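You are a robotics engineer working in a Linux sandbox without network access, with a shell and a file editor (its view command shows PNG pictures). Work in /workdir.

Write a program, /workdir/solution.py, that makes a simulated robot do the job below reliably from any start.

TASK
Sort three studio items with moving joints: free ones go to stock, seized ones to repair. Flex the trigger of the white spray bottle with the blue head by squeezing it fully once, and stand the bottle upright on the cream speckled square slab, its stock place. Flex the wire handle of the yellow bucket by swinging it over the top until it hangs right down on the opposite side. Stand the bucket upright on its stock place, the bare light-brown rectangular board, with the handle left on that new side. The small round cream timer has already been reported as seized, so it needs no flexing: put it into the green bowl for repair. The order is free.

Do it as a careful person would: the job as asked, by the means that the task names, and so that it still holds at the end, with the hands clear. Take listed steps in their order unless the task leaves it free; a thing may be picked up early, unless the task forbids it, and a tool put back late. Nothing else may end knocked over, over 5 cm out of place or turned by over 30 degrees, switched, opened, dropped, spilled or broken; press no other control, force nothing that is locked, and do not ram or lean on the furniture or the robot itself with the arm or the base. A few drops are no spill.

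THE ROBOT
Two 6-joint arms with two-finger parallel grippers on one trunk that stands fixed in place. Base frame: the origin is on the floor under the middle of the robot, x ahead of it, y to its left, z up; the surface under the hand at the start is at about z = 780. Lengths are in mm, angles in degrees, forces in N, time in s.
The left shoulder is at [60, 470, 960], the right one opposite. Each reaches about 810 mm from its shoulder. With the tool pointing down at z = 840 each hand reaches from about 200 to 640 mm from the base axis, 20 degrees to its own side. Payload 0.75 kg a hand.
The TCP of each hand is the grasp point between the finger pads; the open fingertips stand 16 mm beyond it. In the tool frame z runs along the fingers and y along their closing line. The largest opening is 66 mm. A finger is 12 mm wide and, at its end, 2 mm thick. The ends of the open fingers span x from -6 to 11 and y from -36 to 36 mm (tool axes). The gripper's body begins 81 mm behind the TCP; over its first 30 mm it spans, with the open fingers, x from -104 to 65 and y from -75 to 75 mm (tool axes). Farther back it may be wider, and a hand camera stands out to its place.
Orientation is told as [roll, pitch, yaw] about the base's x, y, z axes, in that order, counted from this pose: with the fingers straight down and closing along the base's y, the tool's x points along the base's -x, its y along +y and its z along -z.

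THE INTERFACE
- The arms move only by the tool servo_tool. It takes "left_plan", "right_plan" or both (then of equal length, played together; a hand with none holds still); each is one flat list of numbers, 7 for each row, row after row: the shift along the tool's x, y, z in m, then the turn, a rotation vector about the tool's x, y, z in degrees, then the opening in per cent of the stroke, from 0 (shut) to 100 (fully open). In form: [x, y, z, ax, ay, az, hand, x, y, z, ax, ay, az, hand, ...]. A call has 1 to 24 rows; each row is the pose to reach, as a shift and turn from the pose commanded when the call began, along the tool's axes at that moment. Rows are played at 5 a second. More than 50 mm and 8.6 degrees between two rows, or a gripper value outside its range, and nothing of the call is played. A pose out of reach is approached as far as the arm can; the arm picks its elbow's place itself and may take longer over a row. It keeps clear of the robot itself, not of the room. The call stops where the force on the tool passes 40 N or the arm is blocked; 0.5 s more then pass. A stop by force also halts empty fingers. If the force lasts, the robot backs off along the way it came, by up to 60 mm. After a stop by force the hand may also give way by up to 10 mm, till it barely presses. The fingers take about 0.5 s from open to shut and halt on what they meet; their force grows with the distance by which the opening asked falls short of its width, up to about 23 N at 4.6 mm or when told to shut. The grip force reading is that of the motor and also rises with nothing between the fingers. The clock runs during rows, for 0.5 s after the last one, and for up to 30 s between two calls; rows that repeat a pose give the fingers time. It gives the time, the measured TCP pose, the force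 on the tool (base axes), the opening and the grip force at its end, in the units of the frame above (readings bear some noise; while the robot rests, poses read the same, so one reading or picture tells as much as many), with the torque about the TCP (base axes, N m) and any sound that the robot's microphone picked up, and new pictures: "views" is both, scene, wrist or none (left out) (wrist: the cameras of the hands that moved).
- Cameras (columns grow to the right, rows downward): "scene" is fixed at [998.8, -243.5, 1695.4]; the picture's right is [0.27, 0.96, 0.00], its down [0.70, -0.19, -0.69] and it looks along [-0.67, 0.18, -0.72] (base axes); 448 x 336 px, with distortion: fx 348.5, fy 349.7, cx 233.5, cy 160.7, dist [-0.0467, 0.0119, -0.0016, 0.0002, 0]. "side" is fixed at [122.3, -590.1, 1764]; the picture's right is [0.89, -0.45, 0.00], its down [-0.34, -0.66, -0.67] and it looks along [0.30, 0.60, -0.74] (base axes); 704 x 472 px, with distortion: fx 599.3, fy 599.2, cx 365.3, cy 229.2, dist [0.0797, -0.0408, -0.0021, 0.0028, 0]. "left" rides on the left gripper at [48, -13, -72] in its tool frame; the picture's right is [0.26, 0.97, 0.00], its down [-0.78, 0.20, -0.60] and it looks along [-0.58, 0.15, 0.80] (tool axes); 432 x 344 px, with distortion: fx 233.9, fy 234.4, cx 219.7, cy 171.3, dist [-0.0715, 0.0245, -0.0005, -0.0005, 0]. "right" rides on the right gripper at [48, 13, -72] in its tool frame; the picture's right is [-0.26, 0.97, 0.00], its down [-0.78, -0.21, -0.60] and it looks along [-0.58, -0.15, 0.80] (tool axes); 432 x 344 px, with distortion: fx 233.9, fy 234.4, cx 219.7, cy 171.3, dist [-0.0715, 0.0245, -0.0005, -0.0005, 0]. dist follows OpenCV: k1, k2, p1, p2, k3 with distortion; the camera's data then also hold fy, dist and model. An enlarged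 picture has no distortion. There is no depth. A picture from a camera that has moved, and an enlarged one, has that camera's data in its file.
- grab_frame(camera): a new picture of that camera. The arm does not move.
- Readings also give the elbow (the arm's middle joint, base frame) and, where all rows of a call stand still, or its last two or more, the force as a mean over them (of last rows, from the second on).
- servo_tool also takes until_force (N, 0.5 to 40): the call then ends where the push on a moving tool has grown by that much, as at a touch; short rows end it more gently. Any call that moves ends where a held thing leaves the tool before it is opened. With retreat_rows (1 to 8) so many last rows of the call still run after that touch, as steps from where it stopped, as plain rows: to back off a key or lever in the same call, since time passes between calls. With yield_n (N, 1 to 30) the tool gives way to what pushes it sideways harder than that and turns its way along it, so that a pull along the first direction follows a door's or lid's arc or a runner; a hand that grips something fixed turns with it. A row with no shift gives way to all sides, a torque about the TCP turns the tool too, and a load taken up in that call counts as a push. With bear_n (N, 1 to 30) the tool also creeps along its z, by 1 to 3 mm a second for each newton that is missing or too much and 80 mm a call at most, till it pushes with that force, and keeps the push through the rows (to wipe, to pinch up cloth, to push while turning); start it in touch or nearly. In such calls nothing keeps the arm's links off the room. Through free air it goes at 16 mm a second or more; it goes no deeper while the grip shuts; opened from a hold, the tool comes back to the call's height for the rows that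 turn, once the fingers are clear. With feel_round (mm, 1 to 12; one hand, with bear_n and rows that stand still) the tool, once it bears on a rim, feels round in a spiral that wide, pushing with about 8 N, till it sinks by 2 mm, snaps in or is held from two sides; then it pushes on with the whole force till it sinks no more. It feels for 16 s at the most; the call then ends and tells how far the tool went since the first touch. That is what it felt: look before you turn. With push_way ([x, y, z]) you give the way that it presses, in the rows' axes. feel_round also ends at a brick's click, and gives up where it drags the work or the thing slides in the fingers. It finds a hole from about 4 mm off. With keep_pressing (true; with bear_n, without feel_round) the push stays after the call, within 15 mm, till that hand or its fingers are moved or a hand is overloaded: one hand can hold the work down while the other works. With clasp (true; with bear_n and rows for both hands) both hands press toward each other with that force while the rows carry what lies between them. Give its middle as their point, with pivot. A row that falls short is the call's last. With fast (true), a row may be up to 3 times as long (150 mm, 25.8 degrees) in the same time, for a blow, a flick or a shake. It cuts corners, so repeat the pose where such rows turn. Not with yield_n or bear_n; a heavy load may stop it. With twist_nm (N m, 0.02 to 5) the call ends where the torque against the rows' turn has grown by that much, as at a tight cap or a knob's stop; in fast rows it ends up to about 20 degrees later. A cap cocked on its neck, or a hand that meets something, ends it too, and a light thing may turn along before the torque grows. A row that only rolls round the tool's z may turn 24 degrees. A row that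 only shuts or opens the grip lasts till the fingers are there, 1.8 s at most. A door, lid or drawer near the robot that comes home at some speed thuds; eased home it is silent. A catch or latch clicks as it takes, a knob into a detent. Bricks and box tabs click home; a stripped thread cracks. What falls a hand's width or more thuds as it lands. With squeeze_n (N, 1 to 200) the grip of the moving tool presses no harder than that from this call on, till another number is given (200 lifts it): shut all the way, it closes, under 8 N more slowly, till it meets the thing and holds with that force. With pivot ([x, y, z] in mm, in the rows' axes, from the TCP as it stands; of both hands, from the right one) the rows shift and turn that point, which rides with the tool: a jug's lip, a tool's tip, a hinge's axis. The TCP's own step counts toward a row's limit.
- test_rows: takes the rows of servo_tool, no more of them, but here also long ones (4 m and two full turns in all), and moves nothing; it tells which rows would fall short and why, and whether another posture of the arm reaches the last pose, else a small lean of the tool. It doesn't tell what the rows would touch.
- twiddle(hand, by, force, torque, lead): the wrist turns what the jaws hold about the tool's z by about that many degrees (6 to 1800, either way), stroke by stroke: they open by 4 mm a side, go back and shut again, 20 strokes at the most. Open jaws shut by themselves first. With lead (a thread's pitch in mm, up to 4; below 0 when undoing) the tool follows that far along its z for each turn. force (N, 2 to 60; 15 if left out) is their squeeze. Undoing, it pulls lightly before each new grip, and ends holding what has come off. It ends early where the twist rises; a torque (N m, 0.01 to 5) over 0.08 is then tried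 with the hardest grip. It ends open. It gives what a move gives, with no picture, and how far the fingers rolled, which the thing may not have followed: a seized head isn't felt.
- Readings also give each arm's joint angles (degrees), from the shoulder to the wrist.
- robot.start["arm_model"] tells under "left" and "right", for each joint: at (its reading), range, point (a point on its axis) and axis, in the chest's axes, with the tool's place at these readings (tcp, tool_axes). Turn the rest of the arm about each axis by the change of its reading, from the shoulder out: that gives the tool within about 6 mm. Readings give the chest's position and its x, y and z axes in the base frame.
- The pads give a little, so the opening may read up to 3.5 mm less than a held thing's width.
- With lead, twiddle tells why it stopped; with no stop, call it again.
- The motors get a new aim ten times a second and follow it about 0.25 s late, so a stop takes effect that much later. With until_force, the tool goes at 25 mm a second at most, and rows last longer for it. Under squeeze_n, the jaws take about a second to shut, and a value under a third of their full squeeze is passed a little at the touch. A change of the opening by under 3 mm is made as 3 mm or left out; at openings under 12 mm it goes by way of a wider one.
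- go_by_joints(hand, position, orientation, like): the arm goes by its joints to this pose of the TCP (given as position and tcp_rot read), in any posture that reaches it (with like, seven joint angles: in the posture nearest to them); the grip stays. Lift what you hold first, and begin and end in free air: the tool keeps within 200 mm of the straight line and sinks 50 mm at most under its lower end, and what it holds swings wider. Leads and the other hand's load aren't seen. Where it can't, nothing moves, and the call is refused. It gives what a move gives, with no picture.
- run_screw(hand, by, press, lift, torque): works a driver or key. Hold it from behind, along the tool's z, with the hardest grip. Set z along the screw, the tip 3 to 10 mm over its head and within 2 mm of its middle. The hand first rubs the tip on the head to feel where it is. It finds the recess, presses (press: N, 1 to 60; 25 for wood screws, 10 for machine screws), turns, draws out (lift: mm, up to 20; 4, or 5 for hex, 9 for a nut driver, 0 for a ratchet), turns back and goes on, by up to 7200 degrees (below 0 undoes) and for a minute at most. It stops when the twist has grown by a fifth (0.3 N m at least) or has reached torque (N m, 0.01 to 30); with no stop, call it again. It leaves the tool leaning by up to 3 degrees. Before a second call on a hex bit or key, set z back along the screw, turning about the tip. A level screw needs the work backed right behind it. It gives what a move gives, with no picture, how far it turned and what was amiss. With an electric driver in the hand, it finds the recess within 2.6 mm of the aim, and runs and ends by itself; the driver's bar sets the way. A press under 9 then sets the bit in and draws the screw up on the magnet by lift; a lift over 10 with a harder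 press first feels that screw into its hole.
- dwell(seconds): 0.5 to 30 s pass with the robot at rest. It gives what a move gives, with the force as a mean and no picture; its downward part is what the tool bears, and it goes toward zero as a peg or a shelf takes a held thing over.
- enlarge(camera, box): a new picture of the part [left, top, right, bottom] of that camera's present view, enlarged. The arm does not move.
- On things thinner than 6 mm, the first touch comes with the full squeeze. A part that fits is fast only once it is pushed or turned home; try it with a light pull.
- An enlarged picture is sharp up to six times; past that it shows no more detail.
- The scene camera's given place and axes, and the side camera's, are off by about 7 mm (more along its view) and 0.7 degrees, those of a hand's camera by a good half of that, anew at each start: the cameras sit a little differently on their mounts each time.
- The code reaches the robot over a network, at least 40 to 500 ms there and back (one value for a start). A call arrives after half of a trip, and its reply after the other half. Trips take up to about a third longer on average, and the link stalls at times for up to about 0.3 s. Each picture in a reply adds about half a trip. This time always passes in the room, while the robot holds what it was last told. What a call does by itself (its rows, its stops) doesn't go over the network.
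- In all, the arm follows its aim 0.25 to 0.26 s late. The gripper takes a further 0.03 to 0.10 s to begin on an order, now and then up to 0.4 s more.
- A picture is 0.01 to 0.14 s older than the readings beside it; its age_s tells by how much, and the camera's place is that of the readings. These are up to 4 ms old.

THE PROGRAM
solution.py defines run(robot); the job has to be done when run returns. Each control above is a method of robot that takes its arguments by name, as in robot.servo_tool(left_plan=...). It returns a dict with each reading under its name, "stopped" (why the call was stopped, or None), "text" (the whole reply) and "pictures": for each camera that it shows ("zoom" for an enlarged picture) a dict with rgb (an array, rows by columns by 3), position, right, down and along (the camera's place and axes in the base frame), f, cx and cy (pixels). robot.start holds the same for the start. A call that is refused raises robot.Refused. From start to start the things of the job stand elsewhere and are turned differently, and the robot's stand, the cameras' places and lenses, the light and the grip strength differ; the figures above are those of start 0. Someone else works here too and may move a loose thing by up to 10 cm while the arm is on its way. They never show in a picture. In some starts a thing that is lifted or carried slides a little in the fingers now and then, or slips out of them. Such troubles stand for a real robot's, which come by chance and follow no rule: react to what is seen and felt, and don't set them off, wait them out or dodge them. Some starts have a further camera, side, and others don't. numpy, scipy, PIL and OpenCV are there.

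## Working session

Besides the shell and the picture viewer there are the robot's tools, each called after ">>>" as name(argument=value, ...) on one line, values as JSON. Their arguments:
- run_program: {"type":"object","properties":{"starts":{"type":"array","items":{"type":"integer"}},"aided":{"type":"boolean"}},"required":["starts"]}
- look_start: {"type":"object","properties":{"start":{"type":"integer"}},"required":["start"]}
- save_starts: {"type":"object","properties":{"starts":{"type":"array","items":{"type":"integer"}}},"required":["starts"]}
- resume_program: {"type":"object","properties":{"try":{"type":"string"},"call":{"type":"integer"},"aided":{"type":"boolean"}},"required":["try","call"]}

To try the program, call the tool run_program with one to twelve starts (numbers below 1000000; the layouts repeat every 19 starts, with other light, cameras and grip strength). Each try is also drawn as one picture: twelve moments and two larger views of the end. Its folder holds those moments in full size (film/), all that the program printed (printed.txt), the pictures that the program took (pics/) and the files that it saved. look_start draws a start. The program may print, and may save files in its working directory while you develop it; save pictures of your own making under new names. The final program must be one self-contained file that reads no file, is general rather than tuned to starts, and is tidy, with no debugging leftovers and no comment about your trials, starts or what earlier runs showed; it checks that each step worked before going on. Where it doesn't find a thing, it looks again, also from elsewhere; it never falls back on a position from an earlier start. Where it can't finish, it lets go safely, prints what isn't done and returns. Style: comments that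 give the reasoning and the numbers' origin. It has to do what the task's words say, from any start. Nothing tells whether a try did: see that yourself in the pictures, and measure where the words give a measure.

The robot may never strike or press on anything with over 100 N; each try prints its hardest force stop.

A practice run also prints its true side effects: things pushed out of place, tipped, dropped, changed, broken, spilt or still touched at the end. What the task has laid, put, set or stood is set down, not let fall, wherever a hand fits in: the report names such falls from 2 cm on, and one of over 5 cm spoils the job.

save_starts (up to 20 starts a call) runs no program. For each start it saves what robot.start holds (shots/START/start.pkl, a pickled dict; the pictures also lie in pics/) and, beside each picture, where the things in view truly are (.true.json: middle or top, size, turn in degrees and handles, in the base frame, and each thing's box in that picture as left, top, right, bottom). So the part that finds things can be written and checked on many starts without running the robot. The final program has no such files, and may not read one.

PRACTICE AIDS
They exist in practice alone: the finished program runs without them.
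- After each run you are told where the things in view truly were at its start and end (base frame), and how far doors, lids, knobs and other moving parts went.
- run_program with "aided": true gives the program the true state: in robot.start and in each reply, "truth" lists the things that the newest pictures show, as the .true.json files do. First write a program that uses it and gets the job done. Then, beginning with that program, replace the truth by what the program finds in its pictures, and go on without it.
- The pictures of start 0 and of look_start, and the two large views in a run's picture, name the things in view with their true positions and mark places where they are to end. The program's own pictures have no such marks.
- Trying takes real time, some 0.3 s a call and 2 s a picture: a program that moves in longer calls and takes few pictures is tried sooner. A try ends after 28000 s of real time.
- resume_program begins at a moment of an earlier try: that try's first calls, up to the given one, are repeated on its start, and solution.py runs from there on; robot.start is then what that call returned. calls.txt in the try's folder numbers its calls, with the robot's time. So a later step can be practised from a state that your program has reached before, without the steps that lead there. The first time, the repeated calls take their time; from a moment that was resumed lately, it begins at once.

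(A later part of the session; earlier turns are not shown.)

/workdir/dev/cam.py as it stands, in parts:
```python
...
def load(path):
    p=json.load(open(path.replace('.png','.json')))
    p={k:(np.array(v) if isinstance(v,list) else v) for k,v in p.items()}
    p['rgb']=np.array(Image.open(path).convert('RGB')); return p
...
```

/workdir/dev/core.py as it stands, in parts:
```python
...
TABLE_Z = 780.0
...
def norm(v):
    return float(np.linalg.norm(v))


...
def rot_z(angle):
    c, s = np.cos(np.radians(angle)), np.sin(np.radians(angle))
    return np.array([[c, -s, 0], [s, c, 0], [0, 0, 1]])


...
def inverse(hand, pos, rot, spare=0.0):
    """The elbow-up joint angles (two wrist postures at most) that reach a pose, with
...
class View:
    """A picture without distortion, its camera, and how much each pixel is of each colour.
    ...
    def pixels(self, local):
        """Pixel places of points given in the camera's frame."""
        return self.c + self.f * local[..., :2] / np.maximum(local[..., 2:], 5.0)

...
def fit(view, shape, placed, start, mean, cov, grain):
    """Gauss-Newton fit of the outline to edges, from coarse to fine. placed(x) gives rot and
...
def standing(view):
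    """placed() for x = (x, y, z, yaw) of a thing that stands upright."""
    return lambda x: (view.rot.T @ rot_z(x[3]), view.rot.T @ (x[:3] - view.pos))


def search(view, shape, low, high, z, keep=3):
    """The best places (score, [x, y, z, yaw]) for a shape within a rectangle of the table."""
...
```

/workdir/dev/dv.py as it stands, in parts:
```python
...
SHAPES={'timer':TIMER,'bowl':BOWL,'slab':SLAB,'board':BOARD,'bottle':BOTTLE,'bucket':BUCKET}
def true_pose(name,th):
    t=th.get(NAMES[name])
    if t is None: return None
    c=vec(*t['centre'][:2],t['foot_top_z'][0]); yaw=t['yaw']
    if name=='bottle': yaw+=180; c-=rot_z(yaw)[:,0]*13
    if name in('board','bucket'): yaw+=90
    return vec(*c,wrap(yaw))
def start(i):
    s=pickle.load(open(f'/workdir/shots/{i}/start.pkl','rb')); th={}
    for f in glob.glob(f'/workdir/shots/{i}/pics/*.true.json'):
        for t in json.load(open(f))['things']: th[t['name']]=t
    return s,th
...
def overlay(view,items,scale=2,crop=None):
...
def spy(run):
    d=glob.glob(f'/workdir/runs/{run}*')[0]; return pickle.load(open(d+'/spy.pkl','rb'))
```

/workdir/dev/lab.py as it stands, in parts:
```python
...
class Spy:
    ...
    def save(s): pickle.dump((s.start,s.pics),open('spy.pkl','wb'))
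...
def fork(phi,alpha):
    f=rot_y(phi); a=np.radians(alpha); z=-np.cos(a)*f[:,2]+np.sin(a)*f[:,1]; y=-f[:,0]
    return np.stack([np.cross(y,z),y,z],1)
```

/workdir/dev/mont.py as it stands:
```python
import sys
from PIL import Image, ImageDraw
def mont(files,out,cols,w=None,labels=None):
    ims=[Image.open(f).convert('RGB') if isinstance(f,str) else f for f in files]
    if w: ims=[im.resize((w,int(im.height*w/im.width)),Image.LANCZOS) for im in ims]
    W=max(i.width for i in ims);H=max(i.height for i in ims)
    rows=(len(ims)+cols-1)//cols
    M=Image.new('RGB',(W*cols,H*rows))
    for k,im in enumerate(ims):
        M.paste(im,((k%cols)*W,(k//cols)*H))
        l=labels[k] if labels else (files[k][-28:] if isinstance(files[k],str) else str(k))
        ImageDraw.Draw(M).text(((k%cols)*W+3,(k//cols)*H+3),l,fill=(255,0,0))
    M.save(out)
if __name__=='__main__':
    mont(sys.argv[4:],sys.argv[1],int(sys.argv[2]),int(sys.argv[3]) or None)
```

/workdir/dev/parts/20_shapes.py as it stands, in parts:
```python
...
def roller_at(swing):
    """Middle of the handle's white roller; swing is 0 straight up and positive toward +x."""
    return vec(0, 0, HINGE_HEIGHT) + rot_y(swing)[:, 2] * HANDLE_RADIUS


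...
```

```bash
cd /workdir/dev; cat > p_bucket.py <<'E'
from lab import *
def thread(hand,poses,spare=3,jump=30):
    out=[]
    for q in inverse(hand,*poses[0],spare):
        path=[q]
        for i,p in enumerate(poses[1:]):
            f=[x for x in inverse(hand,*p,spare) if np.abs(x-path[-1]).max()<jump]
            if not f: break
            path.append(f[0])
        out.append(path)
    return max(out,key=len) if out else []
def pose(B,sw,phi,al,deep,y,up,roll):
    r=fork(phi,al)@rot_z(roll); f=rot_z(B[3]); k=1 if roll==0 else -1
    return B[:3]+f@(roller_at(sw)+[0,y,0]-up*k*r[:,1]+r[:,2]*(deep-16)-4.15*r[:,0]),f@r
def plan(B,D,a0,A,psi,roll):
    P=[pose(B,-93,-90,a0,d,28,15,roll) for d in (-90,-60,-30,0)]
    P+=[pose(B,s,-90,a0,0,28,23,roll) for s in (-85,-72)]+[pose(B,-68,-80,a0,22,15,23,roll),pose(B,-64,-72,a0,22,15,23,roll)]
    P+=[pose(B,s,s,a0+(s+60)*(A-a0)/60,22,0,0,roll) for s in np.linspace(-60,0,21)]
    E=vec(*D[:2],787,B[3]+psi)
    P+=[pose(B+(E-B)*t+(0,0,25,0),0,0,A,22,0,0,roll) for t in np.linspace(0,1,10)]
    P+=[pose(E,s,s,A,22,0,0,roll) for s in np.linspace(0,66,12)]+[pose(E,66,66,A,d,0,0,roll) for d in (0,-30,-60)]
    return P
seen=set()
for i in range(19):
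    s,th=start(i); B=true_pose('bucket',th); D=true_pose('board',th)
    if tuple(B[:2].round()) in seen: continue
    seen.add(tuple(B[:2].round())); print(i,B)
    for roll in (0,180):
        for a0 in (-15,10):
            for A,psi in ((45,-30),(55,-30),(55,-15),(65,0)):
                P=plan(B,D,a0,A,psi,roll); Q=np.array(thread('right',P))
                print('  ',roll,a0,A,psi,len(Q),len(P),*( [Q.min(0).round(),Q.max(0).round()] if len(Q) else []))
    if len(seen)>=3: break
E
python3 p_bucket.py
```

```text
0 [ 480. -240.  780.    0.]
   0 -15 45 -30 54 54 [ 13. -12.  26. -89.  63. -72.] [ 93.  46. 125.  73. 103.  45.]
   0 -15 55 -30 54 54 [ 10. -13.  52. -89.  48. -78.] [ 93.  36. 125.  78. 103.  45.]
   0 -15 55 -15 45 54 [ 10. -13.  23. -89.  55. -78.] [ 93.  43. 125.  54. 103.  45.]
   0 -15 65 0 43 54 [  8. -15.  32. -89.  57. -85.] [ 93.  39. 125.  64. 103.  45.]
   0 10 45 -30 54 54 [  13.  -22.   26. -110.   42.  -76.] [ 98.  46. 148.  73.  97.  53.]
   0 10 55 -30 54 54 [  10.  -22.   52. -110.   40.  -83.] [ 98.  36. 148.  78.  91.  53.]
   0 10 55 -15 45 54 [  10.  -22.   23. -110.   40.  -83.] [ 98.  43. 148.  54.  91.  53.]
   0 10 65 0 43 54 [   8.  -23.   32. -110.   39.  -89.] [ 98.  39. 148.  64.  89.  53.]
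   180 -15 45 -30 8 54 [  68.   -6.  114.  -89.   79. -169.] [  94.   12.  126.  -75.  103. -134.]
   180 -15 55 -30 8 54 [  68.   -6.  114.  -89.   79. -169.] [  94.   12.  126.  -75.  103. -134.]
   180 -15 55 -15 8 54 [  68.   -6.  114.  -89.   79. -169.] [  94.   12.  126.  -75.  103. -134.]
   180 -15 65 0 8 54 [  68.   -6.  114.  -89.   79. -169.] [  94.   12.  126.  -75.  103. -134.]
   180 10 45 -30 15 54 [ 38. -23. 109.  69. -88. -56.] [ 98.  -5. 150. 171. -41.  54.]
   180 10 55 -30 14 54 [ 39. -23. 113.  69. -88. -54.] [ 98.  -5. 150. 168. -39.  54.]
   180 10 55 -15 14 54 [ 39. -23. 113.  69. -88. -54.] [ 98.  -5. 150. 168. -39.  54.]
   180 10 65 0 13 54 [ 41. -24. 116.  69. -88. -49.] [ 98.  -5. 150. 162. -38.  54.]
1 [ 480. -390.  780.    0.]
   0 -15 45 -30 54 54 [ -7. -33.  53. -95.  53. -93.] [ 96.  34. 154.  73. 109.  53.]
   0 -15 55 -30 54 54 [-10. -33.  60. -95.  45. -98.] [ 96.  26. 154.  78. 107.  53.]
   0 -15 55 -15 54 54 [-10. -33.  37. -95.  51. -98.] [ 96.  46. 154.  78. 107.  53.]
   0 -15 65 0 52 54 [ -13.  -34.   21.  -95.   49. -103.] [ 96.  57. 154.  82. 105.  53.]
   0 10 45 -30 7 54 [  33.  -47.  150. -129.   23.   17.] [115. -34. 173. -81. 102.  56.]
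   0 10 55 -30 7 54 [  33.  -47.  150. -129.   23.   17.] [115. -34. 173. -81. 102.  56.]
   0 10 55 -15 7 54 [  33.  -47.  150. -129.   23.   17.] [115. -34. 173. -81. 102.  56.]
   0 10 65 0 7 54 [  33.  -47.  150. -129.   23.   17.] [115. -34. 173. -81. 102.  56.]
   180 -15 45 -30 7 54 [  54.  -31.  143.  -95.   67. -163.] [  97.  -12.  156.  -73.  104. -127.]
   180 -15 55 -30 7 54 [  54.  -31.  143.  -95.   67. -163.] [  97.  -12.  156.  -73.  104. -127.]
   180 -15 55 -15 7 54 [  54.  -31.  143.  -95.   67. -163.] [  97.  -12.  156.  -73.  104. -127.]
   180 -15 65 0 7 54 [  54.  -31.  143.  -95.   67. -163.] [  97.  -12.  156.  -73.  104. -127.]
   180 10 45 -30 1 54 [ 118.  -50.  174.  -80.  105. -145.] [ 118.  -50.  174.  -80.  105. -145.]
   180 10 55 -30 1 54 [ 118.  -50.  174.  -80.  105. -145.] [ 118.  -50.  174.  -80.  105. -145.]
   180 10 55 -15 1 54 [ 118.  -50.  174.  -80.  105. -145.] [ 118.  -50.  174.  -80.  105. -145.]
   180 10 65 0 1 54 [ 118.  -50.  174.  -80.  105. -145.] [ 118.  -50.  174.  -80.  105. -145.]
2 [ 430. -240.  780.    0.]
   0 -15 45 -30 54 54 [ 15. -18.  45. -84.  63. -72.] [102.  33. 126.  74. 109.  46.]
   0 -15 55 -30 54 54 [ 11. -19.  62. -84.  45. -79.] [102.  26. 126.  81. 109.  46.]
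   0 -15 55 -15 54 54 [ 11. -19.  44. -84.  50. -79.] [102.  45. 126.  76. 109.  46.]
   0 -15 65 0 47 54 [  9. -21.  30. -84.  51. -86.] [102.  46. 126.  67. 109.  46.]
   0 10 45 -30 54 54 [  15.  -28.   45. -100.   49.  -74.] [110.  33. 146.  74.  97.  51.]
   0 10 55 -30 54 54 [  11.  -28.   62. -100.   45.  -81.] [110.  26. 146.  81.  97.  51.]
   0 10 55 -15 54 54 [  11.  -28.   44. -100.   46.  -81.] [110.  45. 146.  76.  97.  51.]
   0 10 65 0 47 54 [   9.  -29.   30. -100.   43.  -89.] [110.  46. 146.  67.  97.  51.]
   180 -15 45 -30 8 54 [  77.   -9.  117.  -84.   87. -166.] [ 102.   13.  128.  -70.  109. -133.]
   180 -15 55 -30 8 54 [  77.   -9.  117.  -84.   87. -166.] [ 102.   13.  128.  -70.  109. -133.]
   180 -15 55 -15 8 54 [  77.   -9.  117.  -84.   87. -166.] [ 102.   13.  128.  -70.  109. -133.]
   180 -15 65 0 8 54 [  77.   -9.  117.  -84.   87. -166.] [ 102.   13.  128.  -70.  109. -133.]
   180 10 45 -30 16 54 [ 43. -29. 111.  80. -97. -53.] [111.  -6. 148. 171. -48.  52.]
   180 10 55 -30 15 54 [ 44. -29. 115.  80. -97. -51.] [111.  -6. 148. 169. -45.  52.]
   180 10 55 -15 15 54 [ 44. -29. 115.  80. -97. -51.] [111.  -6. 148. 169. -45.  52.]
   180 10 65 0 14 54 [ 46. -30. 119.  80. -97. -47.] [111.  -6. 148. 164. -43.  52.]
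```

```bash
cd /workdir; cat dev/v_raw.py; python3 - <<'E'
import sys; sys.path.insert(0,'dev')
from dv import *
s,p=spy('016')
print([(i,n,list(pic)[0]) for i,(n,name,kw,pic,last,th) in enumerate(p)])
from mont import mont
ims=[Image.fromarray(np.uint8(list(p[i][3].values())[0]['rgb'])) for i in (0,1,4,6,8,12,14,32,40,42,46,50)]
W=432;H=344
m=Image.new('RGB',(W*4,H*3))
for k,im in enumerate(ims): m.paste(im,(k%4*W,k//4*H))
m.save('dev/m.png')
E
```

```text
from dv import *
import sys
st,pics=spy(sys.argv[1]); cam=sys.argv[2]; P=[p for p in pics if cam in p[3]]; idx=[int(a) for a in sys.argv[4:]] or range(len(P))
mont([Image.fromarray(P[i][3][cam]['rgb']) for i in idx],'m.png',int(sys.argv[3]),1920//int(sys.argv[3]),labels=['%d call %d'%(i,P[i][0]) for i in idx])
[(0, 2, 'right'), (1, 5, 'right'), (2, 8, 'right'), (3, 10, 'right'), (4, 12, 'right'), (5, 14, 'right'), (6, 17, 'right'), (7, 19, 'scene'), (8, 20, 'right'), (9, 22, 'scene'), (10, 23, 'right'), (11, 29, 'scene'), (12, 30, 'right'), (13, 37, 'scene'), (14, 38, 'right'), (15, 40, 'scene'), (16, 41, 'right'), (17, 43, 'scene'), (18, 44, 'right'), (19, 46, 'scene'), (20, 47, 'right'), (21, 49, 'scene'), (22, 50, 'right'), (23, 52, 'scene'), (24, 53, 'right'), (25, 55, 'scene'), (26, 56, 'right'), (27, 58, 'scene'), (28, 59, 'right'), (29, 61, 'scene'), (30, 62, 'right'), (31, 67, 'scene'), (32, 68, 'right'), (33, 70, 'scene'), (34, 71, 'right'), (35, 73, 'scene'), (36, 74, 'right'), (37, 76, 'scene'), (38, 77, 'right'), (39, 79, 'scene'), (40, 80, 'right'), (41, 82, 'scene'), (42, 83, 'right'), (43, 85, 'scene'), (44, 86, 'right'), (45, 88, 'scene'), (46, 89, 'right'), (47, 91, 'scene'), (48, 92, 'right'), (49, 94, 'scene'), (50, 95, 'right'), (51, 97, 'scene'), (52, 98, 'right')]
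```

View /workdir/dev/m.png

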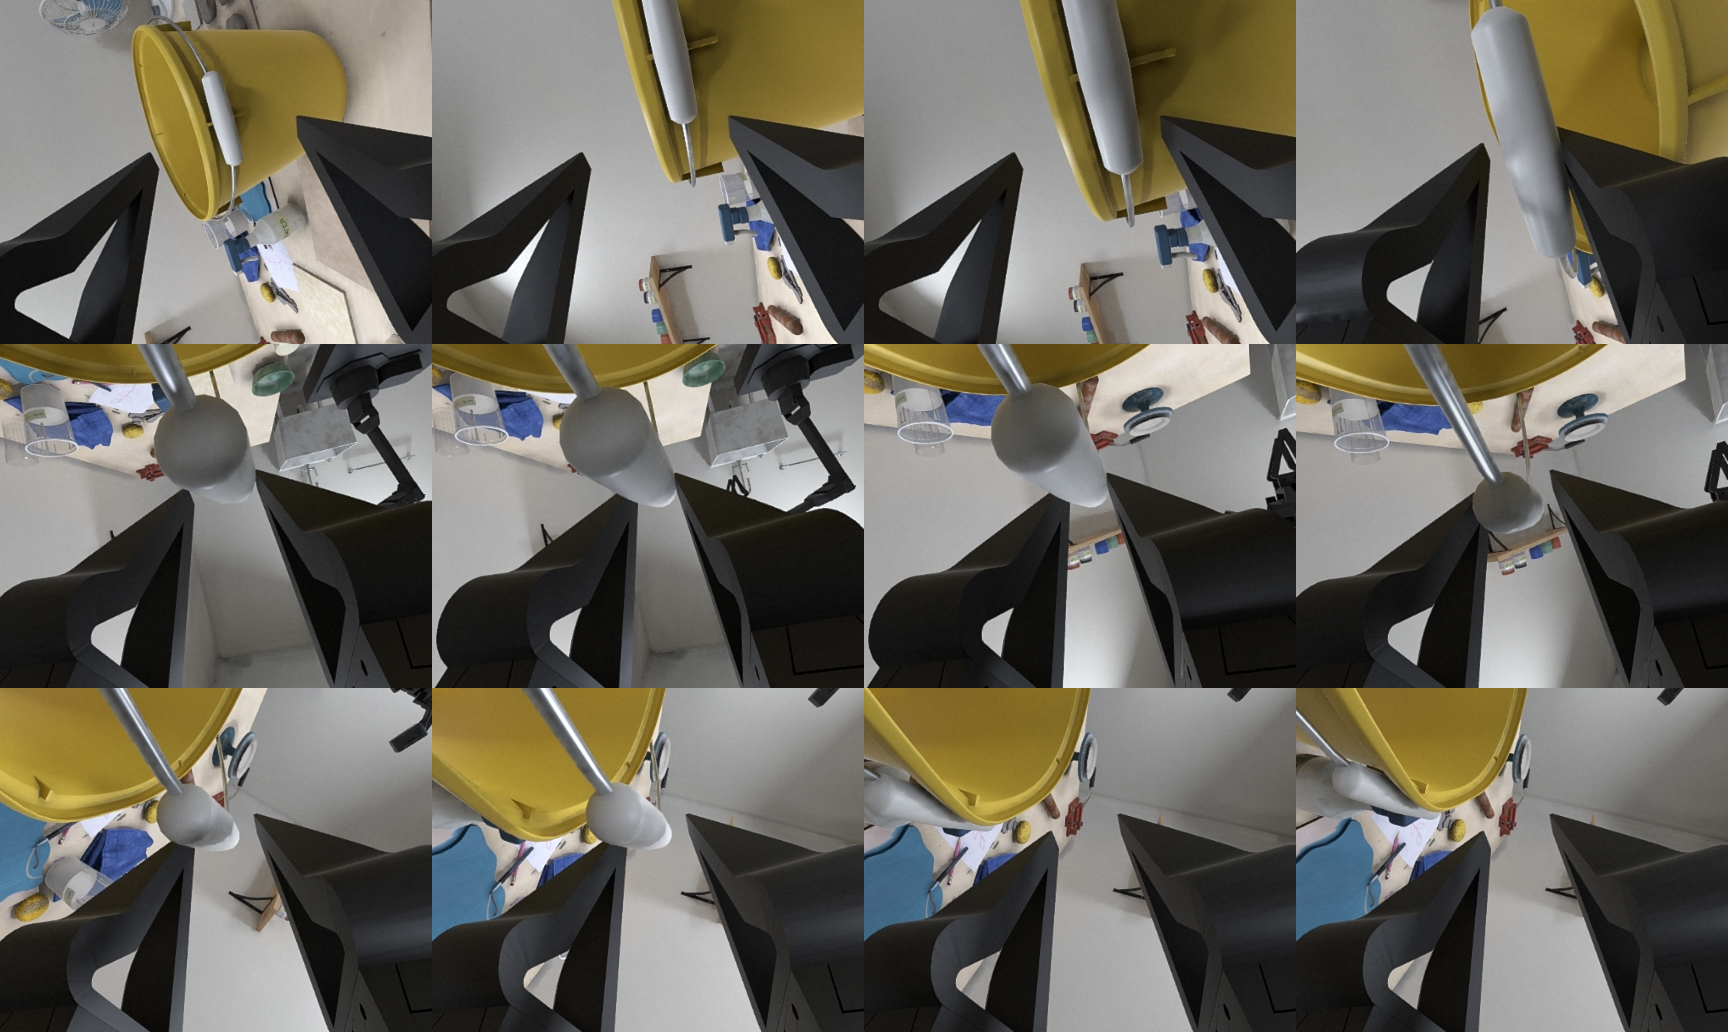

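```bash
cd /workdir; cat > solution.py <<'E'
import sys; sys.path.insert(0,'/workdir/dev')
from lab import *
def run(robot):
    th={t['name']:t for t in robot.start['truth']}; out=[]
    for cam in ('scene','side'):
        if cam not in robot.start['pictures']: continue
        view=View(robot.start['pictures'][cam])
        for name,shape in SHAPES.items():
            c=search(view,shape,(180,-600),(720,600),TABLE_Z,keep=3 if name in('timer','board') else 2 if name in('bottle','slab') else 1)
            for k,(score,pose) in enumerate(c):
                if score<=0.02: continue
                rot,shift=standing(view)(pose)
                uv=view.pixels(np.concatenate([c for _,c in shape.parts])@rot.T+shift)
                mid=(uv.min(0)+uv.max(0))/2; half=np.maximum(0.65*np.ptp(uv,axis=0).max(),view.size/14)
                box=[int(v) for v in np.r_[np.clip(mid-half,0,view.size-20),np.clip(mid+half,20,view.size)]]
                try: out.append((cam,name,k,score,pose,robot.enlarge(camera=cam,box=box)['pictures']['zoom']))
                except robot.Refused as e: print(e,box)
    pickle.dump((robot.start,th,out),open('survey.pkl','wb'))
    print(list(robot.start['pictures']),len(out))
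E
```

```text
(no output)
```

>>> run_program(starts=[100,101,102,103,104,105,106,107,108,109,110,111], aided=true)

```text
start 100: the program ran to its end; ended at 9 s after 24 calls; force stops 0; side effects: none; picture: runs/017_start100/film.png
truly, at the start (base frame, mm): kitchen timer middle [313.0, 160.0, 797.0], turned 102.0 degrees; scrap bowl middle [373.0, 400.0, 806.0], turned 15.0 degrees; reclaim bucket handle middle [347.0, -290.0, 1018.0], turned to 93.0 degrees (shut 93.0, open -93.0); trigger of the water sprayer middle [570.0, 42.0, 939.0], turned to -0.0 degrees (shut 0.0, open 22.0); water sprayer middle [570.0, 13.0, 882.0], turned -90.0 degrees; kiln shelf middle [510.0, 220.0, 785.0], turned -90.0 degrees; reclaim bucket middle [480.0, -290.0, 912.0], turned -90.0 degrees; spare board middle [400.0, -30.0, 783.0], turned -90.0 degrees
truly, at the end (base frame, mm): kitchen timer middle [313.0, 160.0, 797.0], turned 102.0 degrees; scrap bowl middle [373.0, 400.0, 806.0], turned 15.0 degrees; reclaim bucket handle middle [347.0, -290.0, 1018.0], turned to 93.0 degrees (shut 93.0, open -93.0); trigger of the water sprayer middle [570.0, 42.0, 939.0], turned to -0.0 degrees (shut 0.0, open 22.0); water sprayer middle [570.0, 13.0, 882.0], turned -90.0 degrees; kiln shelf middle [510.0, 220.0, 785.0], turned -90.0 degrees; reclaim bucket middle [480.0, -290.0, 912.0], turned -90.0 degrees; spare board middle [400.0, -30.0, 783.0], turned -90.0 degrees
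truly, parts that move: reclaim bucket handle turns from 93 (shut) to -93 (open) degrees: 93 at the start, 93 to 93 on the way, 93 at the end; trigger of the water sprayer turns from 0 (shut) to 22 (open) degrees: -0 at the start, -0 to -0 on the way, -0 at the end
['scene', 'right', 'left', 'side'] 24

start 101: the program ran to its end; ended at 13 s after 24 calls; force stops 0; side effects: none; picture: runs/017_start101/film.png
truly, at the start (base frame, mm): kitchen timer middle [320.0, 220.0, 797.0], turned 49.0 degrees; scrap bowl middle [294.0, 367.0, 806.0], turned 178.0 degrees; reclaim bucket handle middle [297.0, -240.0, 1018.0], turned to 93.0 degrees (shut 93.0, open -93.0); trigger of the water sprayer middle [520.0, 103.0, 939.0], turned to -0.0 degrees (shut 0.0, open 22.0); water sprayer middle [521.0, 74.0, 882.0], turned -87.0 degrees; kiln shelf middle [490.0, 301.0, 785.0], turned 104.0 degrees; reclaim bucket middle [430.0, -240.0, 912.0], turned -90.0 degrees; spare board middle [350.0, 20.0, 783.0], turned -90.0 degrees; dial middle [320.0, 220.0, 828.0], turned to 0.0 degrees (shut 0.0, open 355.0); pat of clay middle [553.0, -496.0, 800.0], turned -2.0 degrees; pat of clay middle [553.0, -400.0, 800.0], turned -90.0 degrees
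truly, at the end (base frame, mm): kitchen timer middle [320.0, 220.0, 797.0], turned 49.0 degrees; scrap bowl middle [294.0, 367.0, 806.0], turned 178.0 degrees; reclaim bucket handle middle [297.0, -240.0, 1018.0], turned to 93.0 degrees (shut 93.0, open -93.0); trigger of the water sprayer middle [520.0, 103.0, 939.0], turned to -0.0 degrees (shut 0.0, open 22.0); water sprayer middle [521.0, 74.0, 882.0], turned -87.0 degrees; kiln shelf middle [490.0, 301.0, 785.0], turned 104.0 degrees; reclaim bucket middle [430.0, -240.0, 912.0], turned -90.0 degrees; spare board middle [350.0, 20.0, 783.0], turned -90.0 degrees; dial middle [320.0, 220.0, 828.0], turned to 0.0 degrees (shut 0.0, open 355.0); pat of clay middle [553.0, -496.0, 800.0], turned -2.0 degrees; pat of clay middle [553.0, -400.0, 800.0], turned -90.0 degrees
truly, parts that move: reclaim bucket handle turns from 93 (shut) to -93 (open) degrees: 93 at the start, 93 to 93 on the way, 93 at the end; trigger of the water sprayer turns from 0 (shut) to 22 (open) degrees: -0 at the start, -0 to -0 on the way, -0 at the end; dial turns from 0 (shut) to 355 (open) degrees: 0 at the start, 0 to 0 on the way, 0 at the end
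['scene', 'right', 'left', 'side'] 24

start 102: the program ran to its end; ended at 9 s after 24 calls; force stops 0; side effects: none; picture: runs/017_start102/film.png
truly, at the start (base frame, mm): kitchen timer middle [390.0, 110.0, 797.0], turned -169.0 degrees; scrap bowl middle [387.0, 283.0, 806.0], turned 55.0 degrees; reclaim bucket handle middle [397.0, -340.0, 1018.0], turned to 93.0 degrees (shut 93.0, open -93.0); trigger of the water sprayer middle [624.0, -41.0, 939.0], turned to -0.0 degrees (shut 0.0, open 22.0); water sprayer middle [624.0, -70.0, 882.0], turned -90.0 degrees; kiln shelf middle [605.0, 189.0, 785.0], turned 8.0 degrees; reclaim bucket middle [530.0, -340.0, 912.0], turned -90.0 degrees; spare board middle [450.0, -80.0, 783.0], turned -90.0 degrees
truly, at the end (base frame, mm): kitchen timer middle [390.0, 110.0, 797.0], turned -169.0 degrees; scrap bowl middle [387.0, 283.0, 806.0], turned 55.0 degrees; reclaim bucket handle middle [397.0, -340.0, 1018.0], turned to 93.0 degrees (shut 93.0, open -93.0); trigger of the water sprayer middle [624.0, -41.0, 939.0], turned to -0.0 degrees (shut 0.0, open 22.0); water sprayer middle [624.0, -70.0, 882.0], turned -90.0 degrees; kiln shelf middle [605.0, 189.0, 785.0], turned 8.0 degrees; reclaim bucket middle [530.0, -340.0, 912.0], turned -90.0 degrees; spare board middle [450.0, -80.0, 783.0], turned -90.0 degrees
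truly, parts that move: reclaim bucket handle turns from 93 (shut) to -93 (open) degrees: 93 at the start, 93 to 93 on the way, 93 at the end; trigger of the water sprayer turns from 0 (shut) to 22 (open) degrees: -0 at the start, -0 to -0 on the way, -0 at the end
['scene', 'right', 'left', 'side'] 24

start 103: the program ran to its end; ended at 15 s after 24 calls; force stops 0; side effects: none; picture: runs/017_start103/film.png
truly, at the start (base frame, mm): kitchen timer middle [363.0, 283.0, 797.0], turned 42.0 degrees; scrap bowl middle [445.0, 443.0, 806.0], turned 1.0 degrees; reclaim bucket handle middle [347.0, -240.0, 1018.0], turned to 93.0 degrees (shut 93.0, open -93.0); trigger of the water sprayer middle [570.0, 92.0, 939.0], turned to -0.0 degrees (shut 0.0, open 22.0); water sprayer middle [570.0, 63.0, 882.0], turned -90.0 degrees; kiln shelf middle [510.0, 270.0, 785.0], turned -90.0 degrees; reclaim bucket middle [480.0, -240.0, 912.0], turned -90.0 degrees; spare board middle [400.0, 20.0, 783.0], turned -90.0 degrees; dial middle [363.0, 283.0, 828.0], turned to 0.0 degrees (shut 0.0, open 355.0)
truly, at the end (base frame, mm): kitchen timer middle [363.0, 283.0, 797.0], turned 42.0 degrees; scrap bowl middle [445.0, 443.0, 806.0], turned 1.0 degrees; reclaim bucket handle middle [347.0, -240.0, 1018.0], turned to 93.0 degrees (shut 93.0, open -93.0); trigger of the water sprayer middle [570.0, 92.0, 939.0], turned to -0.0 degrees (shut 0.0, open 22.0); water sprayer middle [570.0, 63.0, 882.0], turned -90.0 degrees; kiln shelf middle [510.0, 270.0, 785.0], turned -90.0 degrees; reclaim bucket middle [480.0, -240.0, 912.0], turned -90.0 degrees; spare board middle [400.0, 20.0, 783.0], turned -90.0 degrees; dial middle [363.0,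 283.0, 828.0], turned to 0.0 degrees (shut 0.0, open 355.0)
truly, parts that move: reclaim bucket handle turns from 93 (shut) to -93 (open) degrees: 93 at the start, 93 to 93 on the way, 93 at the end; trigger of the water sprayer turns from 0 (shut) to 22 (open) degrees: -0 at the start, -0 to -0 on the way, -0 at the end; dial turns from 0 (shut) to 355 (open) degrees: 0 at the start, 0 to 0 on the way, 0 at the end
['scene', 'right', 'left', 'side'] 24

start 104: the program ran to its end; ended at 12 s after 24 calls; force stops 0; side effects: none; picture: runs/017_start104/film.png
truly, at the start (base frame, mm): kitchen timer middle [273.0, 227.0, 797.0], turned 109.0 degrees; scrap bowl middle [302.0, 491.0, 806.0], turned 40.0 degrees; reclaim bucket handle middle [297.0, -240.0, 1018.0], turned to 93.0 degrees (shut 93.0, open -93.0); trigger of the water sprayer middle [520.0, 92.0, 939.0], turned to -0.0 degrees (shut 0.0, open 22.0); water sprayer middle [520.0, 63.0, 882.0], turned -90.0 degrees; kiln shelf middle [494.0, 289.0, 785.0], turned 87.0 degrees; reclaim bucket middle [430.0, -240.0, 912.0], turned -90.0 degrees; spare board middle [350.0, 20.0, 783.0], turned -90.0 degrees; dial middle [273.0, 227.0, 828.0], turned to 0.0 degrees (shut 0.0, open 355.0); pat of clay middle [553.0, -496.0, 800.0], turned -2.0 degrees; pat of clay middle [553.0, -400.0, 800.0], turned -90.0 degrees
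truly, at the end (base frame, mm): kitchen timer middle [273.0, 227.0, 797.0], turned 109.0 degrees; scrap bowl middle [302.0, 491.0, 806.0], turned 40.0 degrees; reclaim bucket handle middle [297.0, -240.0, 1018.0], turned to 93.0 degrees (shut 93.0, open -93.0); trigger of the water sprayer middle [520.0, 92.0, 939.0], turned to -0.0 degrees (shut 0.0, open 22.0); water sprayer middle [520.0, 63.0, 882.0], turned -90.0 degrees; kiln shelf middle [494.0, 289.0, 785.0], turned 87.0 degrees; reclaim bucket middle [430.0, -240.0, 912.0], turned -90.0 degrees; spare board middle [350.0, 20.0, 783.0], turned -90.0 degrees; dial middle [273.0, 227.0, 828.0], turned to 0.0 degrees (shut 0.0, open 355.0); pat of clay middle [553.0, -496.0, 800.0], turned -2.0 degrees; pat of clay middle [553.0, -400.0, 800.0], turned -90.0 degrees
truly, parts that move: reclaim bucket handle turns from 93 (shut) to -93 (open) degrees: 93 at the start, 93 to 93 on the way, 93 at the end; trigger of the water sprayer turns from 0 (shut) to 22 (open) degrees: -0 at the start, -0 to -0 on the way, -0 at the end; dial turns from 0 (shut) to 355 (open) degrees: 0 at the start, 0 to 0 on the way, 0 at the end
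['scene', 'right', 'left', 'side'] 24

start 105: the program ran to its end; ended at 12 s after 24 calls; force stops 0; side effects: none; picture: runs/017_start105/film.png
truly, at the start (base frame, mm): kitchen timer middle [373.0, 285.0, 797.0], turned 162.0 degrees; scrap bowl middle [339.0, 500.0, 806.0], turned -101.0 degrees; reclaim bucket handle middle [297.0, -240.0, 1018.0], turned to 93.0 degrees (shut 93.0, open -93.0); trigger of the water sprayer middle [520.0, 92.0, 939.0], turned to -0.0 degrees (shut 0.0, open 22.0); water sprayer middle [520.0, 63.0, 882.0], turned -90.0 degrees; kiln shelf middle [527.0, 269.0, 785.0], turned 94.0 degrees; reclaim bucket middle [430.0, -240.0, 912.0], turned -90.0 degrees; spare board middle [350.0, 20.0, 783.0], turned -90.0 degrees; dial middle [373.0, 285.0, 828.0], turned to 0.0 degrees (shut 0.0, open 355.0); pat of clay middle [553.0, -496.0, 800.0], turned -2.0 degrees; pat of clay middle [553.0, -400.0, 800.0], turned -90.0 degrees
truly, at the end (base frame, mm): kitchen timer middle [373.0, 285.0, 797.0], turned 162.0 degrees; scrap bowl middle [339.0, 500.0, 806.0], turned -101.0 degrees; reclaim bucket handle middle [297.0, -240.0, 1018.0], turned to 93.0 degrees (shut 93.0, open -93.0); trigger of the water sprayer middle [520.0, 92.0, 939.0], turned to -0.0 degrees (shut 0.0, open 22.0); water sprayer middle [520.0, 63.0, 882.0], turned -90.0 degrees; kiln shelf middle [527.0, 269.0, 785.0], turned 94.0 degrees; reclaim bucket middle [430.0, -240.0, 912.0], turned -90.0 degrees; spare board middle [350.0, 20.0, 783.0], turned -90.0 degrees; dial middle [373.0, 285.0, 828.0], turned to 0.0 degrees (shut 0.0, open 355.0); pat of clay middle [553.0, -496.0, 800.0], turned -2.0 degrees; pat of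 clay middle [553.0, -400.0, 800.0], turned -90.0 degrees
truly, parts that move: reclaim bucket handle turns from 93 (shut) to -93 (open) degrees: 93 at the start, 93 to 93 on the way, 93 at the end; trigger of the water sprayer turns from 0 (shut) to 22 (open) degrees: -0 at the start, -0 to -0 on the way, -0 at the end; dial turns from 0 (shut) to 355 (open) degrees: 0 at the start, 0 to 0 on the way, 0 at the end
['scene', 'right', 'left', 'side'] 24

start 106: the program ran to its end; ended at 11 s after 24 calls; force stops 0; side effects: none; picture: runs/017_start106/film.png
truly, at the start (base frame, mm): kitchen timer middle [267.0, 285.0, 797.0], turned -44.0 degrees; scrap bowl middle [271.0, 427.0, 806.0], turned 3.0 degrees; reclaim bucket handle middle [297.0, -190.0, 1018.0], turned to 93.0 degrees (shut 93.0, open -93.0); trigger of the water sprayer middle [520.0, 142.0, 939.0], turned to -0.0 degrees (shut 0.0, open 22.0); water sprayer middle [520.0, 113.0, 882.0], turned -90.0 degrees; kiln shelf middle [479.0, 397.0, 785.0], turned 160.0 degrees; reclaim bucket middle [430.0, -190.0, 912.0], turned -90.0 degrees; spare board middle [350.0, 70.0, 783.0], turned -90.0 degrees; dial middle [267.0, 285.0, 828.0], turned to 0.0 degrees (shut 0.0, open 355.0); pat of clay middle [553.0, -446.0, 800.0], turned -2.0 degrees
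truly, at the end (base frame, mm): kitchen timer middle [267.0, 285.0, 797.0], turned -44.0 degrees; scrap bowl middle [271.0, 427.0, 806.0], turned 3.0 degrees; reclaim bucket handle middle [297.0, -190.0, 1018.0], turned to 93.0 degrees (shut 93.0, open -93.0); trigger of the water sprayer middle [520.0, 142.0, 939.0], turned to -0.0 degrees (shut 0.0, open 22.0); water sprayer middle [520.0, 113.0, 882.0], turned -90.0 degrees; kiln shelf middle [479.0, 397.0, 785.0], turned 160.0 degrees; reclaim bucket middle [430.0, -190.0, 912.0], turned -90.0 degrees; spare board middle [350.0, 70.0, 783.0], turned -90.0 degrees; dial middle [267.0, 285.0, 828.0], turned to 0.0 degrees (shut 0.0, open 355.0); pat of clay middle [553.0, -446.0, 800.0], turned -2.0 degrees
truly, parts that move: reclaim bucket handle turns from 93 (shut) to -93 (open) degrees: 93 at the start, 93 to 93 on the way, 93 at the end; trigger of the water sprayer turns from 0 (shut) to 22 (open) degrees: -0 at the start, -0 to -0 on the way, -0 at the end; dial turns from 0 (shut) to 355 (open) degrees: 0 at the start, 0 to 0 on the way, 0 at the end
['scene', 'right', 'left', 'side'] 24

start 107: the program ran to its end; ended at 9 s after 24 calls; force stops 0; side effects: none; picture: runs/017_start107/film.png
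truly, at the start (base frame, mm): kitchen timer middle [272.0, 221.0, 797.0], turned 138.0 degrees; scrap bowl middle [300.0, 360.0, 806.0], turned -90.0 degrees; reclaim bucket handle middle [297.0, -240.0, 1018.0], turned to 93.0 degrees (shut 93.0, open -93.0); trigger of the water sprayer middle [531.0, 71.0, 939.0], turned to -0.0 degrees (shut 0.0, open 22.0); water sprayer middle [528.0, 42.0, 882.0], turned -97.0 degrees; kiln shelf middle [499.0, 316.0, 785.0], turned 175.0 degrees; reclaim bucket middle [430.0, -240.0, 912.0], turned -90.0 degrees; spare board middle [350.0, 20.0, 783.0], turned -90.0 degrees; dial middle [272.0, 221.0, 828.0], turned to 0.0 degrees (shut 0.0, open 355.0); pat of clay middle [553.0, -496.0, 800.0], turned -2.0 degrees; pat of clay middle [553.0, -400.0, 800.0], turned -90.0 degrees
truly, at the end (base frame, mm): kitchen timer middle [272.0, 221.0, 797.0], turned 138.0 degrees; scrap bowl middle [300.0, 360.0, 806.0], turned -90.0 degrees; reclaim bucket handle middle [297.0, -240.0, 1018.0], turned to 93.0 degrees (shut 93.0, open -93.0); trigger of the water sprayer middle [531.0, 71.0, 939.0], turned to -0.0 degrees (shut 0.0, open 22.0); water sprayer middle [528.0, 42.0, 882.0], turned -97.0 degrees; kiln shelf middle [499.0, 316.0, 785.0], turned 175.0 degrees; reclaim bucket middle [430.0, -240.0, 912.0], turned -90.0 degrees; spare board middle [350.0, 20.0, 783.0], turned -90.0 degrees; dial middle [272.0, 221.0, 828.0], turned to 0.0 degrees (shut 0.0, open 355.0); pat of clay middle [553.0, -496.0, 800.0], turned -2.0 degrees; pat of clay middle [553.0, -400.0, 800.0], turned -90.0 degrees
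truly, parts that move: reclaim bucket handle turns from 93 (shut) to -93 (open) degrees: 93 at the start, 93 to 93 on the way, 93 at the end; trigger of the water sprayer turns from 0 (shut) to 22 (open) degrees: -0 at the start, -0 to -0 on the way, -0 at the end; dial turns from 0 (shut) to 355 (open) degrees: 0 at the start, 0 to 0 on the way, 0 at the end
['scene', 'right', 'left', 'side'] 24

start 108: the program ran to its end; ended at 18 s after 24 calls; force stops 0; side effects: none; picture: runs/017_start108/film.png
truly, at the start (base frame, mm): kitchen timer middle [307.0, 208.0, 797.0], turned 171.0 degrees; scrap bowl middle [287.0, 426.0, 806.0], turned 15.0 degrees; reclaim bucket handle middle [297.0, -240.0, 1018.0], turned to 93.0 degrees (shut 93.0, open -93.0); trigger of the water sprayer middle [520.0, 92.0, 939.0], turned to -0.0 degrees (shut 0.0, open 22.0); water sprayer middle [520.0, 63.0, 882.0], turned -90.0 degrees; kiln shelf middle [534.0, 284.0, 785.0], turned -174.0 degrees; reclaim bucket middle [430.0, -240.0, 912.0], turned -90.0 degrees; spare board middle [350.0, 20.0, 783.0], turned -90.0 degrees; dial middle [307.0, 208.0, 828.0], turned to 0.0 degrees (shut 0.0, open 355.0); pat of clay middle [553.0, -496.0, 800.0], turned -2.0 degrees; pat of clay middle [553.0, -400.0, 800.0], turned -90.0 degrees
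truly, at the end (base frame, mm): kitchen timer middle [307.0, 208.0, 797.0], turned 171.0 degrees; scrap bowl middle [287.0, 426.0, 806.0], turned 15.0 degrees; reclaim bucket handle middle [297.0, -240.0, 1018.0], turned to 93.0 degrees (shut 93.0, open -93.0); trigger of the water sprayer middle [520.0, 92.0, 939.0], turned to -0.0 degrees (shut 0.0, open 22.0); water sprayer middle [520.0, 63.0, 882.0], turned -90.0 degrees; kiln shelf middle [534.0, 284.0, 785.0], turned -174.0 degrees; reclaim bucket middle [430.0, -240.0, 912.0], turned -90.0 degrees; spare board middle [350.0, 20.0, 783.0], turned -90.0 degrees; dial middle [307.0, 208.0, 828.0], turned to 0.0 degrees (shut 0.0, open 355.0); pat of clay middle [553.0, -496.0, 800.0], turned -2.0 degrees; pat of clay middle [553.0, -400.0, 800.0], turned -90.0 degrees
truly, parts that move: reclaim bucket handle turns from 93 (shut) to -93 (open) degrees: 93 at the start, 93 to 93 on the way, 93 at the end; trigger of the water sprayer turns from 0 (shut) to 22 (open) degrees: -0 at the start, -0 to -0 on the way, -0 at the end; dial turns from 0 (shut) to 355 (open) degrees: 0 at the start, 0 to 0 on the way, 0 at the end
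['scene', 'right', 'left', 'side'] 24

start 109: the program ran to its end; ended at 7 s after 24 calls; force stops 0; side effects: none; picture: runs/017_start109/film.png
truly, at the start (base frame, mm): kitchen timer middle [300.0, 164.0, 797.0], turned -68.0 degrees; scrap bowl middle [350.0, 310.0, 806.0], turned -90.0 degrees; reclaim bucket handle middle [347.0, -290.0, 1018.0], turned to 93.0 degrees (shut 93.0, open -93.0); trigger of the water sprayer middle [570.0, 42.0, 939.0], turned to -0.0 degrees (shut 0.0, open 22.0); water sprayer middle [570.0, 13.0, 882.0], turned -90.0 degrees; kiln shelf middle [554.0, 264.0, 785.0], turned 83.0 degrees; reclaim bucket middle [480.0, -290.0, 912.0], turned -90.0 degrees; spare board middle [400.0, -30.0, 783.0], turned -90.0 degrees
truly, at the end (base frame, mm): kitchen timer middle [300.0, 164.0, 797.0], turned -68.0 degrees; scrap bowl middle [350.0, 310.0, 806.0], turned -90.0 degrees; reclaim bucket handle middle [347.0, -290.0, 1018.0], turned to 93.0 degrees (shut 93.0, open -93.0); trigger of the water sprayer middle [570.0, 42.0, 939.0], turned to -0.0 degrees (shut 0.0, open 22.0); water sprayer middle [570.0, 13.0, 882.0], turned -90.0 degrees; kiln shelf middle [554.0, 264.0, 785.0], turned 83.0 degrees; reclaim bucket middle [480.0, -290.0, 912.0], turned -90.0 degrees; spare board middle [400.0, -30.0, 783.0], turned -90.0 degrees
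truly, parts that move: reclaim bucket handle turns from 93 (shut) to -93 (open) degrees: 93 at the start, 93 to 93 on the way, 93 at the end; trigger of the water sprayer turns from 0 (shut) to 22 (open) degrees: -0 at the start, -0 to -0 on the way, -0 at the end
['scene', 'right', 'left', 'side'] 24

start 110: the program ran to its end; ended at 16 s after 24 calls; force stops 0; side effects: none; picture: runs/017_start110/film.png
truly, at the start (base frame, mm): kitchen timer middle [298.0, 233.0, 797.0], turned -168.0 degrees; scrap bowl middle [326.0, 359.0, 806.0], turned -179.0 degrees; reclaim bucket handle middle [347.0, -240.0, 1018.0], turned to 93.0 degrees (shut 93.0, open -93.0); trigger of the water sprayer middle [570.0, 92.0, 939.0], turned to -0.0 degrees (shut 0.0, open 22.0); water sprayer middle [570.0, 63.0, 882.0], turned -90.0 degrees; kiln shelf middle [545.0, 307.0, 785.0], turned 91.0 degrees; reclaim bucket middle [480.0, -240.0, 912.0], turned -90.0 degrees; spare board middle [400.0, 20.0, 783.0], turned -90.0 degrees; dial middle [298.0, 233.0, 828.0], turned to 0.0 degrees (shut 0.0, open 355.0)
truly, at the end (base frame, mm): kitchen timer middle [298.0, 233.0, 797.0], turned -168.0 degrees; scrap bowl middle [326.0, 359.0, 806.0], turned -179.0 degrees; reclaim bucket handle middle [347.0, -240.0, 1018.0], turned to 93.0 degrees (shut 93.0, open -93.0); trigger of the water sprayer middle [570.0, 92.0, 939.0], turned to -0.0 degrees (shut 0.0, open 22.0); water sprayer middle [570.0, 63.0, 882.0], turned -90.0 degrees; kiln shelf middle [545.0, 307.0, 785.0], turned 91.0 degrees; reclaim bucket middle [480.0, -240.0, 912.0], turned -90.0 degrees; spare board middle [400.0, 20.0, 783.0], turned -90.0 degrees; dial middle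 [298.0, 233.0, 828.0], turned to 0.0 degrees (shut 0.0, open 355.0)
truly, parts that move: reclaim bucket handle turns from 93 (shut) to -93 (open) degrees: 93 at the start, 93 to 93 on the way, 93 at the end; trigger of the water sprayer turns from 0 (shut) to 22 (open) degrees: -0 at the start, -0 to -0 on the way, -0 at the end; dial turns from 0 (shut) to 355 (open) degrees: 0 at the start, 0 to 0 on the way, 0 at the end
['scene', 'right', 'left', 'side'] 24

start 111: the program ran to its end; ended at 11 s after 24 calls; force stops 0; side effects: none; picture: runs/017_start111/film.png
truly, at the start (base frame, mm): kitchen timer middle [368.0, 312.0, 797.0], turned -6.0 degrees; scrap bowl middle [432.0, 467.0, 806.0], turned 168.0 degrees; reclaim bucket handle middle [347.0, -240.0, 1018.0], turned to 93.0 degrees (shut 93.0, open -93.0); trigger of the water sprayer middle [570.0, 92.0, 939.0], turned to -0.0 degrees (shut 0.0, open 22.0); water sprayer middle [570.0, 63.0, 882.0], turned -90.0 degrees; kiln shelf middle [510.0, 270.0, 785.0], turned -90.0 degrees; reclaim bucket middle [480.0, -240.0, 912.0], turned -90.0 degrees; spare board middle [400.0, 20.0, 783.0], turned -90.0 degrees; dial middle [368.0, 312.0, 828.0], turned to 0.0 degrees (shut 0.0, open 355.0)
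truly, at the end (base frame, mm): kitchen timer middle [368.0, 312.0, 797.0], turned -6.0 degrees; scrap bowl middle [432.0, 467.0, 806.0], turned 168.0 degrees; reclaim bucket handle middle [347.0, -240.0, 1018.0], turned to 93.0 degrees (shut 93.0, open -93.0); trigger of the water sprayer middle [570.0, 92.0, 939.0], turned to -0.0 degrees (shut 0.0, open 22.0); water sprayer middle [570.0, 63.0, 882.0], turned -90.0 degrees; kiln shelf middle [510.0, 270.0, 785.0], turned -90.0 degrees; reclaim bucket middle [480.0, -240.0, 912.0], turned -90.0 degrees; spare board middle [400.0, 20.0, 783.0], turned -90.0 degrees; dial middle [368.0, 312.0, 828.0], turned to 0.0 degrees (shut 0.0, open 355.0)
truly, parts that move: reclaim bucket handle turns from 93 (shut) to -93 (open) degrees: 93 at the start, 93 to 93 on the way, 93 at the end; trigger of the water sprayer turns from 0 (shut) to 22 (open) degrees: -0 at the start, -0 to -0 on the way, -0 at the end; dial turns from 0 (shut) to 355 (open) degrees: 0 at the start, 0 to 0 on the way, 0 at the end
['scene', 'right', 'left', 'side'] 24
```

```bash
cd /workdir/dev; cat > t_zoom.py <<'E'
from dv import *
import sys
from multiprocessing import Pool
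def one(f):
    s,th,out=pickle.load(open(f,'rb')); res=[]; tint={}
    for cam,name,k,score,pose,z in out:
        if len(sys.argv)>1 and name not in sys.argv[1].split(','): continue
        if cam not in tint: tint[cam]=View(s['pictures'][cam]).tint
        v=View(z,tint[cam]); shape=SHAPES[name]; T=true_pose(name,th)
        sc,p=search(v,shape,pose[:2]-100,pose[:2]+100,TABLE_Z,keep=1)[0]
        x,cov,sup=fit(v,shape,standing(v),p,p,np.diag([20,20,1,10])**2,shape.grain)
        e=x-T; e[3]=(e[3]+shape.period/2)%shape.period-shape.period/2 if shape.period else 0
        res.append((name,f.split('start')[1][:3],cam,k,score,sc,sup,e,overlay(v,[(shape,standing(v)(x))],1)))
    return res
if __name__=='__main__':
    R=sum(Pool(2).map(one,sorted(glob.glob('/workdir/runs/017*/survey.pkl'))),[])
    bad=[]
    for name in SHAPES:
        r=[x for x in R if x[0]==name]
        if not r: continue
        good=[x for x in r if norm(x[7][:2])<45 and abs(x[7][3])<20]; false=[x for x in r if not any(x is g for g in good)]
        print(name,'found',len({(x[1],x[2]) for x in good}),'of',len({(x[1],x[2]) for x in r}),'err',np.percentile([norm(x[7][:2]) for x in good],[50,100]),'yaw',np.percentile([abs(x[7][3]) for x in good],[50,100]))
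        print('  true  low',[(x[1],x[2],x[3],'%.2f %.2f %.2f'%x[4:7]) for x in sorted(good,key=lambda x:x[6])[:5]])
        print('  false top',[(x[1],x[2],x[3],'%.2f %.2f %.2f'%x[4:7]) for x in sorted(false,key=lambda x:-x[6])[:5]])
        print('  missed',{(x[1],x[2]) for x in r}-{(x[1],x[2]) for x in good})
        if name in('timer','board','slab','bottle'): bad+=sorted(good,key=lambda x:x[6])[:3]+sorted(false,key=lambda x:-x[6])[:3]
    mont([x[8] for x in bad],'m.png',6,310,labels=['%s %s %s %.2f'%(x[0],x[1],x[2],x[6]) for x in bad])
E
time python3 t_zoom.py
```

```text
timer found 23 of 24 err [11.7 34.6] yaw [0. 0.]
  true  low [('110', 'scene', 0, '0.98 1.00 0.61'), ('105', 'scene', 0, '0.94 1.00 0.72'), ('104', 'side', 0, '0.98 1.00 0.72'), ('107', 'scene', 0, '0.95 1.00 0.73'), ('100', 'side', 0, '1.00 1.00 0.75')]
  false top [('103', 'side', 1, '0.58 0.55 0.59'), ('103', 'side', 2, '0.45 0.48 0.47'), ('106', 'side', 1, '0.57 0.52 0.38'), ('109', 'side', 1, '0.47 0.46 0.38'), ('111', 'scene', 1, '0.44 0.33 0.37')]
  missed {('108', 'side')}
bowl found 24 of 24 err [12.1 38.9] yaw [0. 0.]
  true  low [('109', 'scene', 0, '0.75 0.85 0.71'), ('106', 'scene', 0, '0.65 0.75 0.73'), ('103', 'scene', 0, '0.99 0.98 0.75'), ('100', 'side', 0, '0.91 0.93 0.75'), ('105', 'scene', 0, '0.76 0.86 0.75')]
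  false top []
  missed set()
slab found 23 of 24 err [12.  35.7] yaw [0.3 1. ]
  true  low [('101', 'scene', 0, '0.74 0.73 0.55'), ('110', 'side', 0, '0.89 0.73 0.69'), ('111', 'scene', 0, '0.77 0.70 0.73'), ('104', 'side', 0, '0.81 0.69 0.74'), ('104', 'side', 1, '0.19 0.73 0.74')]
  false top [('101', 'scene', 1, '0.25 0.22 0.14'), ('106', 'scene', 1, '0.27 0.26 0.12'), ('107', 'scene', 1, '0.26 0.23 0.12'), ('102', 'side', 0, '0.32 0.00 0.09'), ('102', 'side', 1, '0.31 0.00 0.07')]
  missed {('102', 'side')}
board found 24 of 24 err [11.9 36.9] yaw [0.2 1. ]
  true  low [('102', 'scene', 2, '0.32 0.47 0.40'), ('111', 'scene', 0, '0.50 0.63 0.55'), ('104', 'side', 0, '0.49 0.50 0.57'), ('111', 'scene', 2, '0.33 0.61 0.57'), ('110', 'scene', 0, '0.42 0.48 0.59')]
  false top [('107', 'scene', 1, '0.29 0.34 0.58'), ('102', 'side', 1, '0.47 0.54 0.52'), ('103', 'side', 1, '0.42 0.41 0.47'), ('104', 'side', 1, '0.41 0.38 0.46'), ('107', 'scene', 2, '0.29 0.32 0.44')]
  missed set()
bottle found 24 of 24 err [ 9.8 33. ] yaw [ 0.3 15.6]
  true  low [('101', 'side', 0, '0.39 0.60 0.34'), ('103', 'scene', 0, '0.52 0.74 0.40'), ('103', 'side', 0, '0.57 0.64 0.54'), ('103', 'scene', 1, '0.18 0.73 0.57'), ('106', 'side', 0, '0.50 0.71 0.59')]
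  false top [('109', 'side', 1, '0.13 0.53 0.45'), ('107', 'side', 1, '0.23 0.22 0.42'), ('107', 'scene', 1, '0.37 0.25 0.26'), ('105', 'scene', 1, '0.27 0.29 0.26'), ('111', 'scene', 1, '0.45 0.18 0.25')]
  missed set()
bucket found 24 of 24 err [ 9.8 30.4] yaw [0. 0.]
  true  low [('108', 'scene', 0, '0.66 0.65 0.52'), ('111', 'scene', 0, '0.77 0.75 0.65'), ('103', 'scene', 0, '0.95 0.96 0.66'), ('106', 'side', 0, '0.66 0.68 0.66'), ('107', 'scene', 0, '0.57 0.62 0.67')]
  false top []
  missed set()
real	0m13.287s
user	0m24.506s
sys	0m0.690s
```

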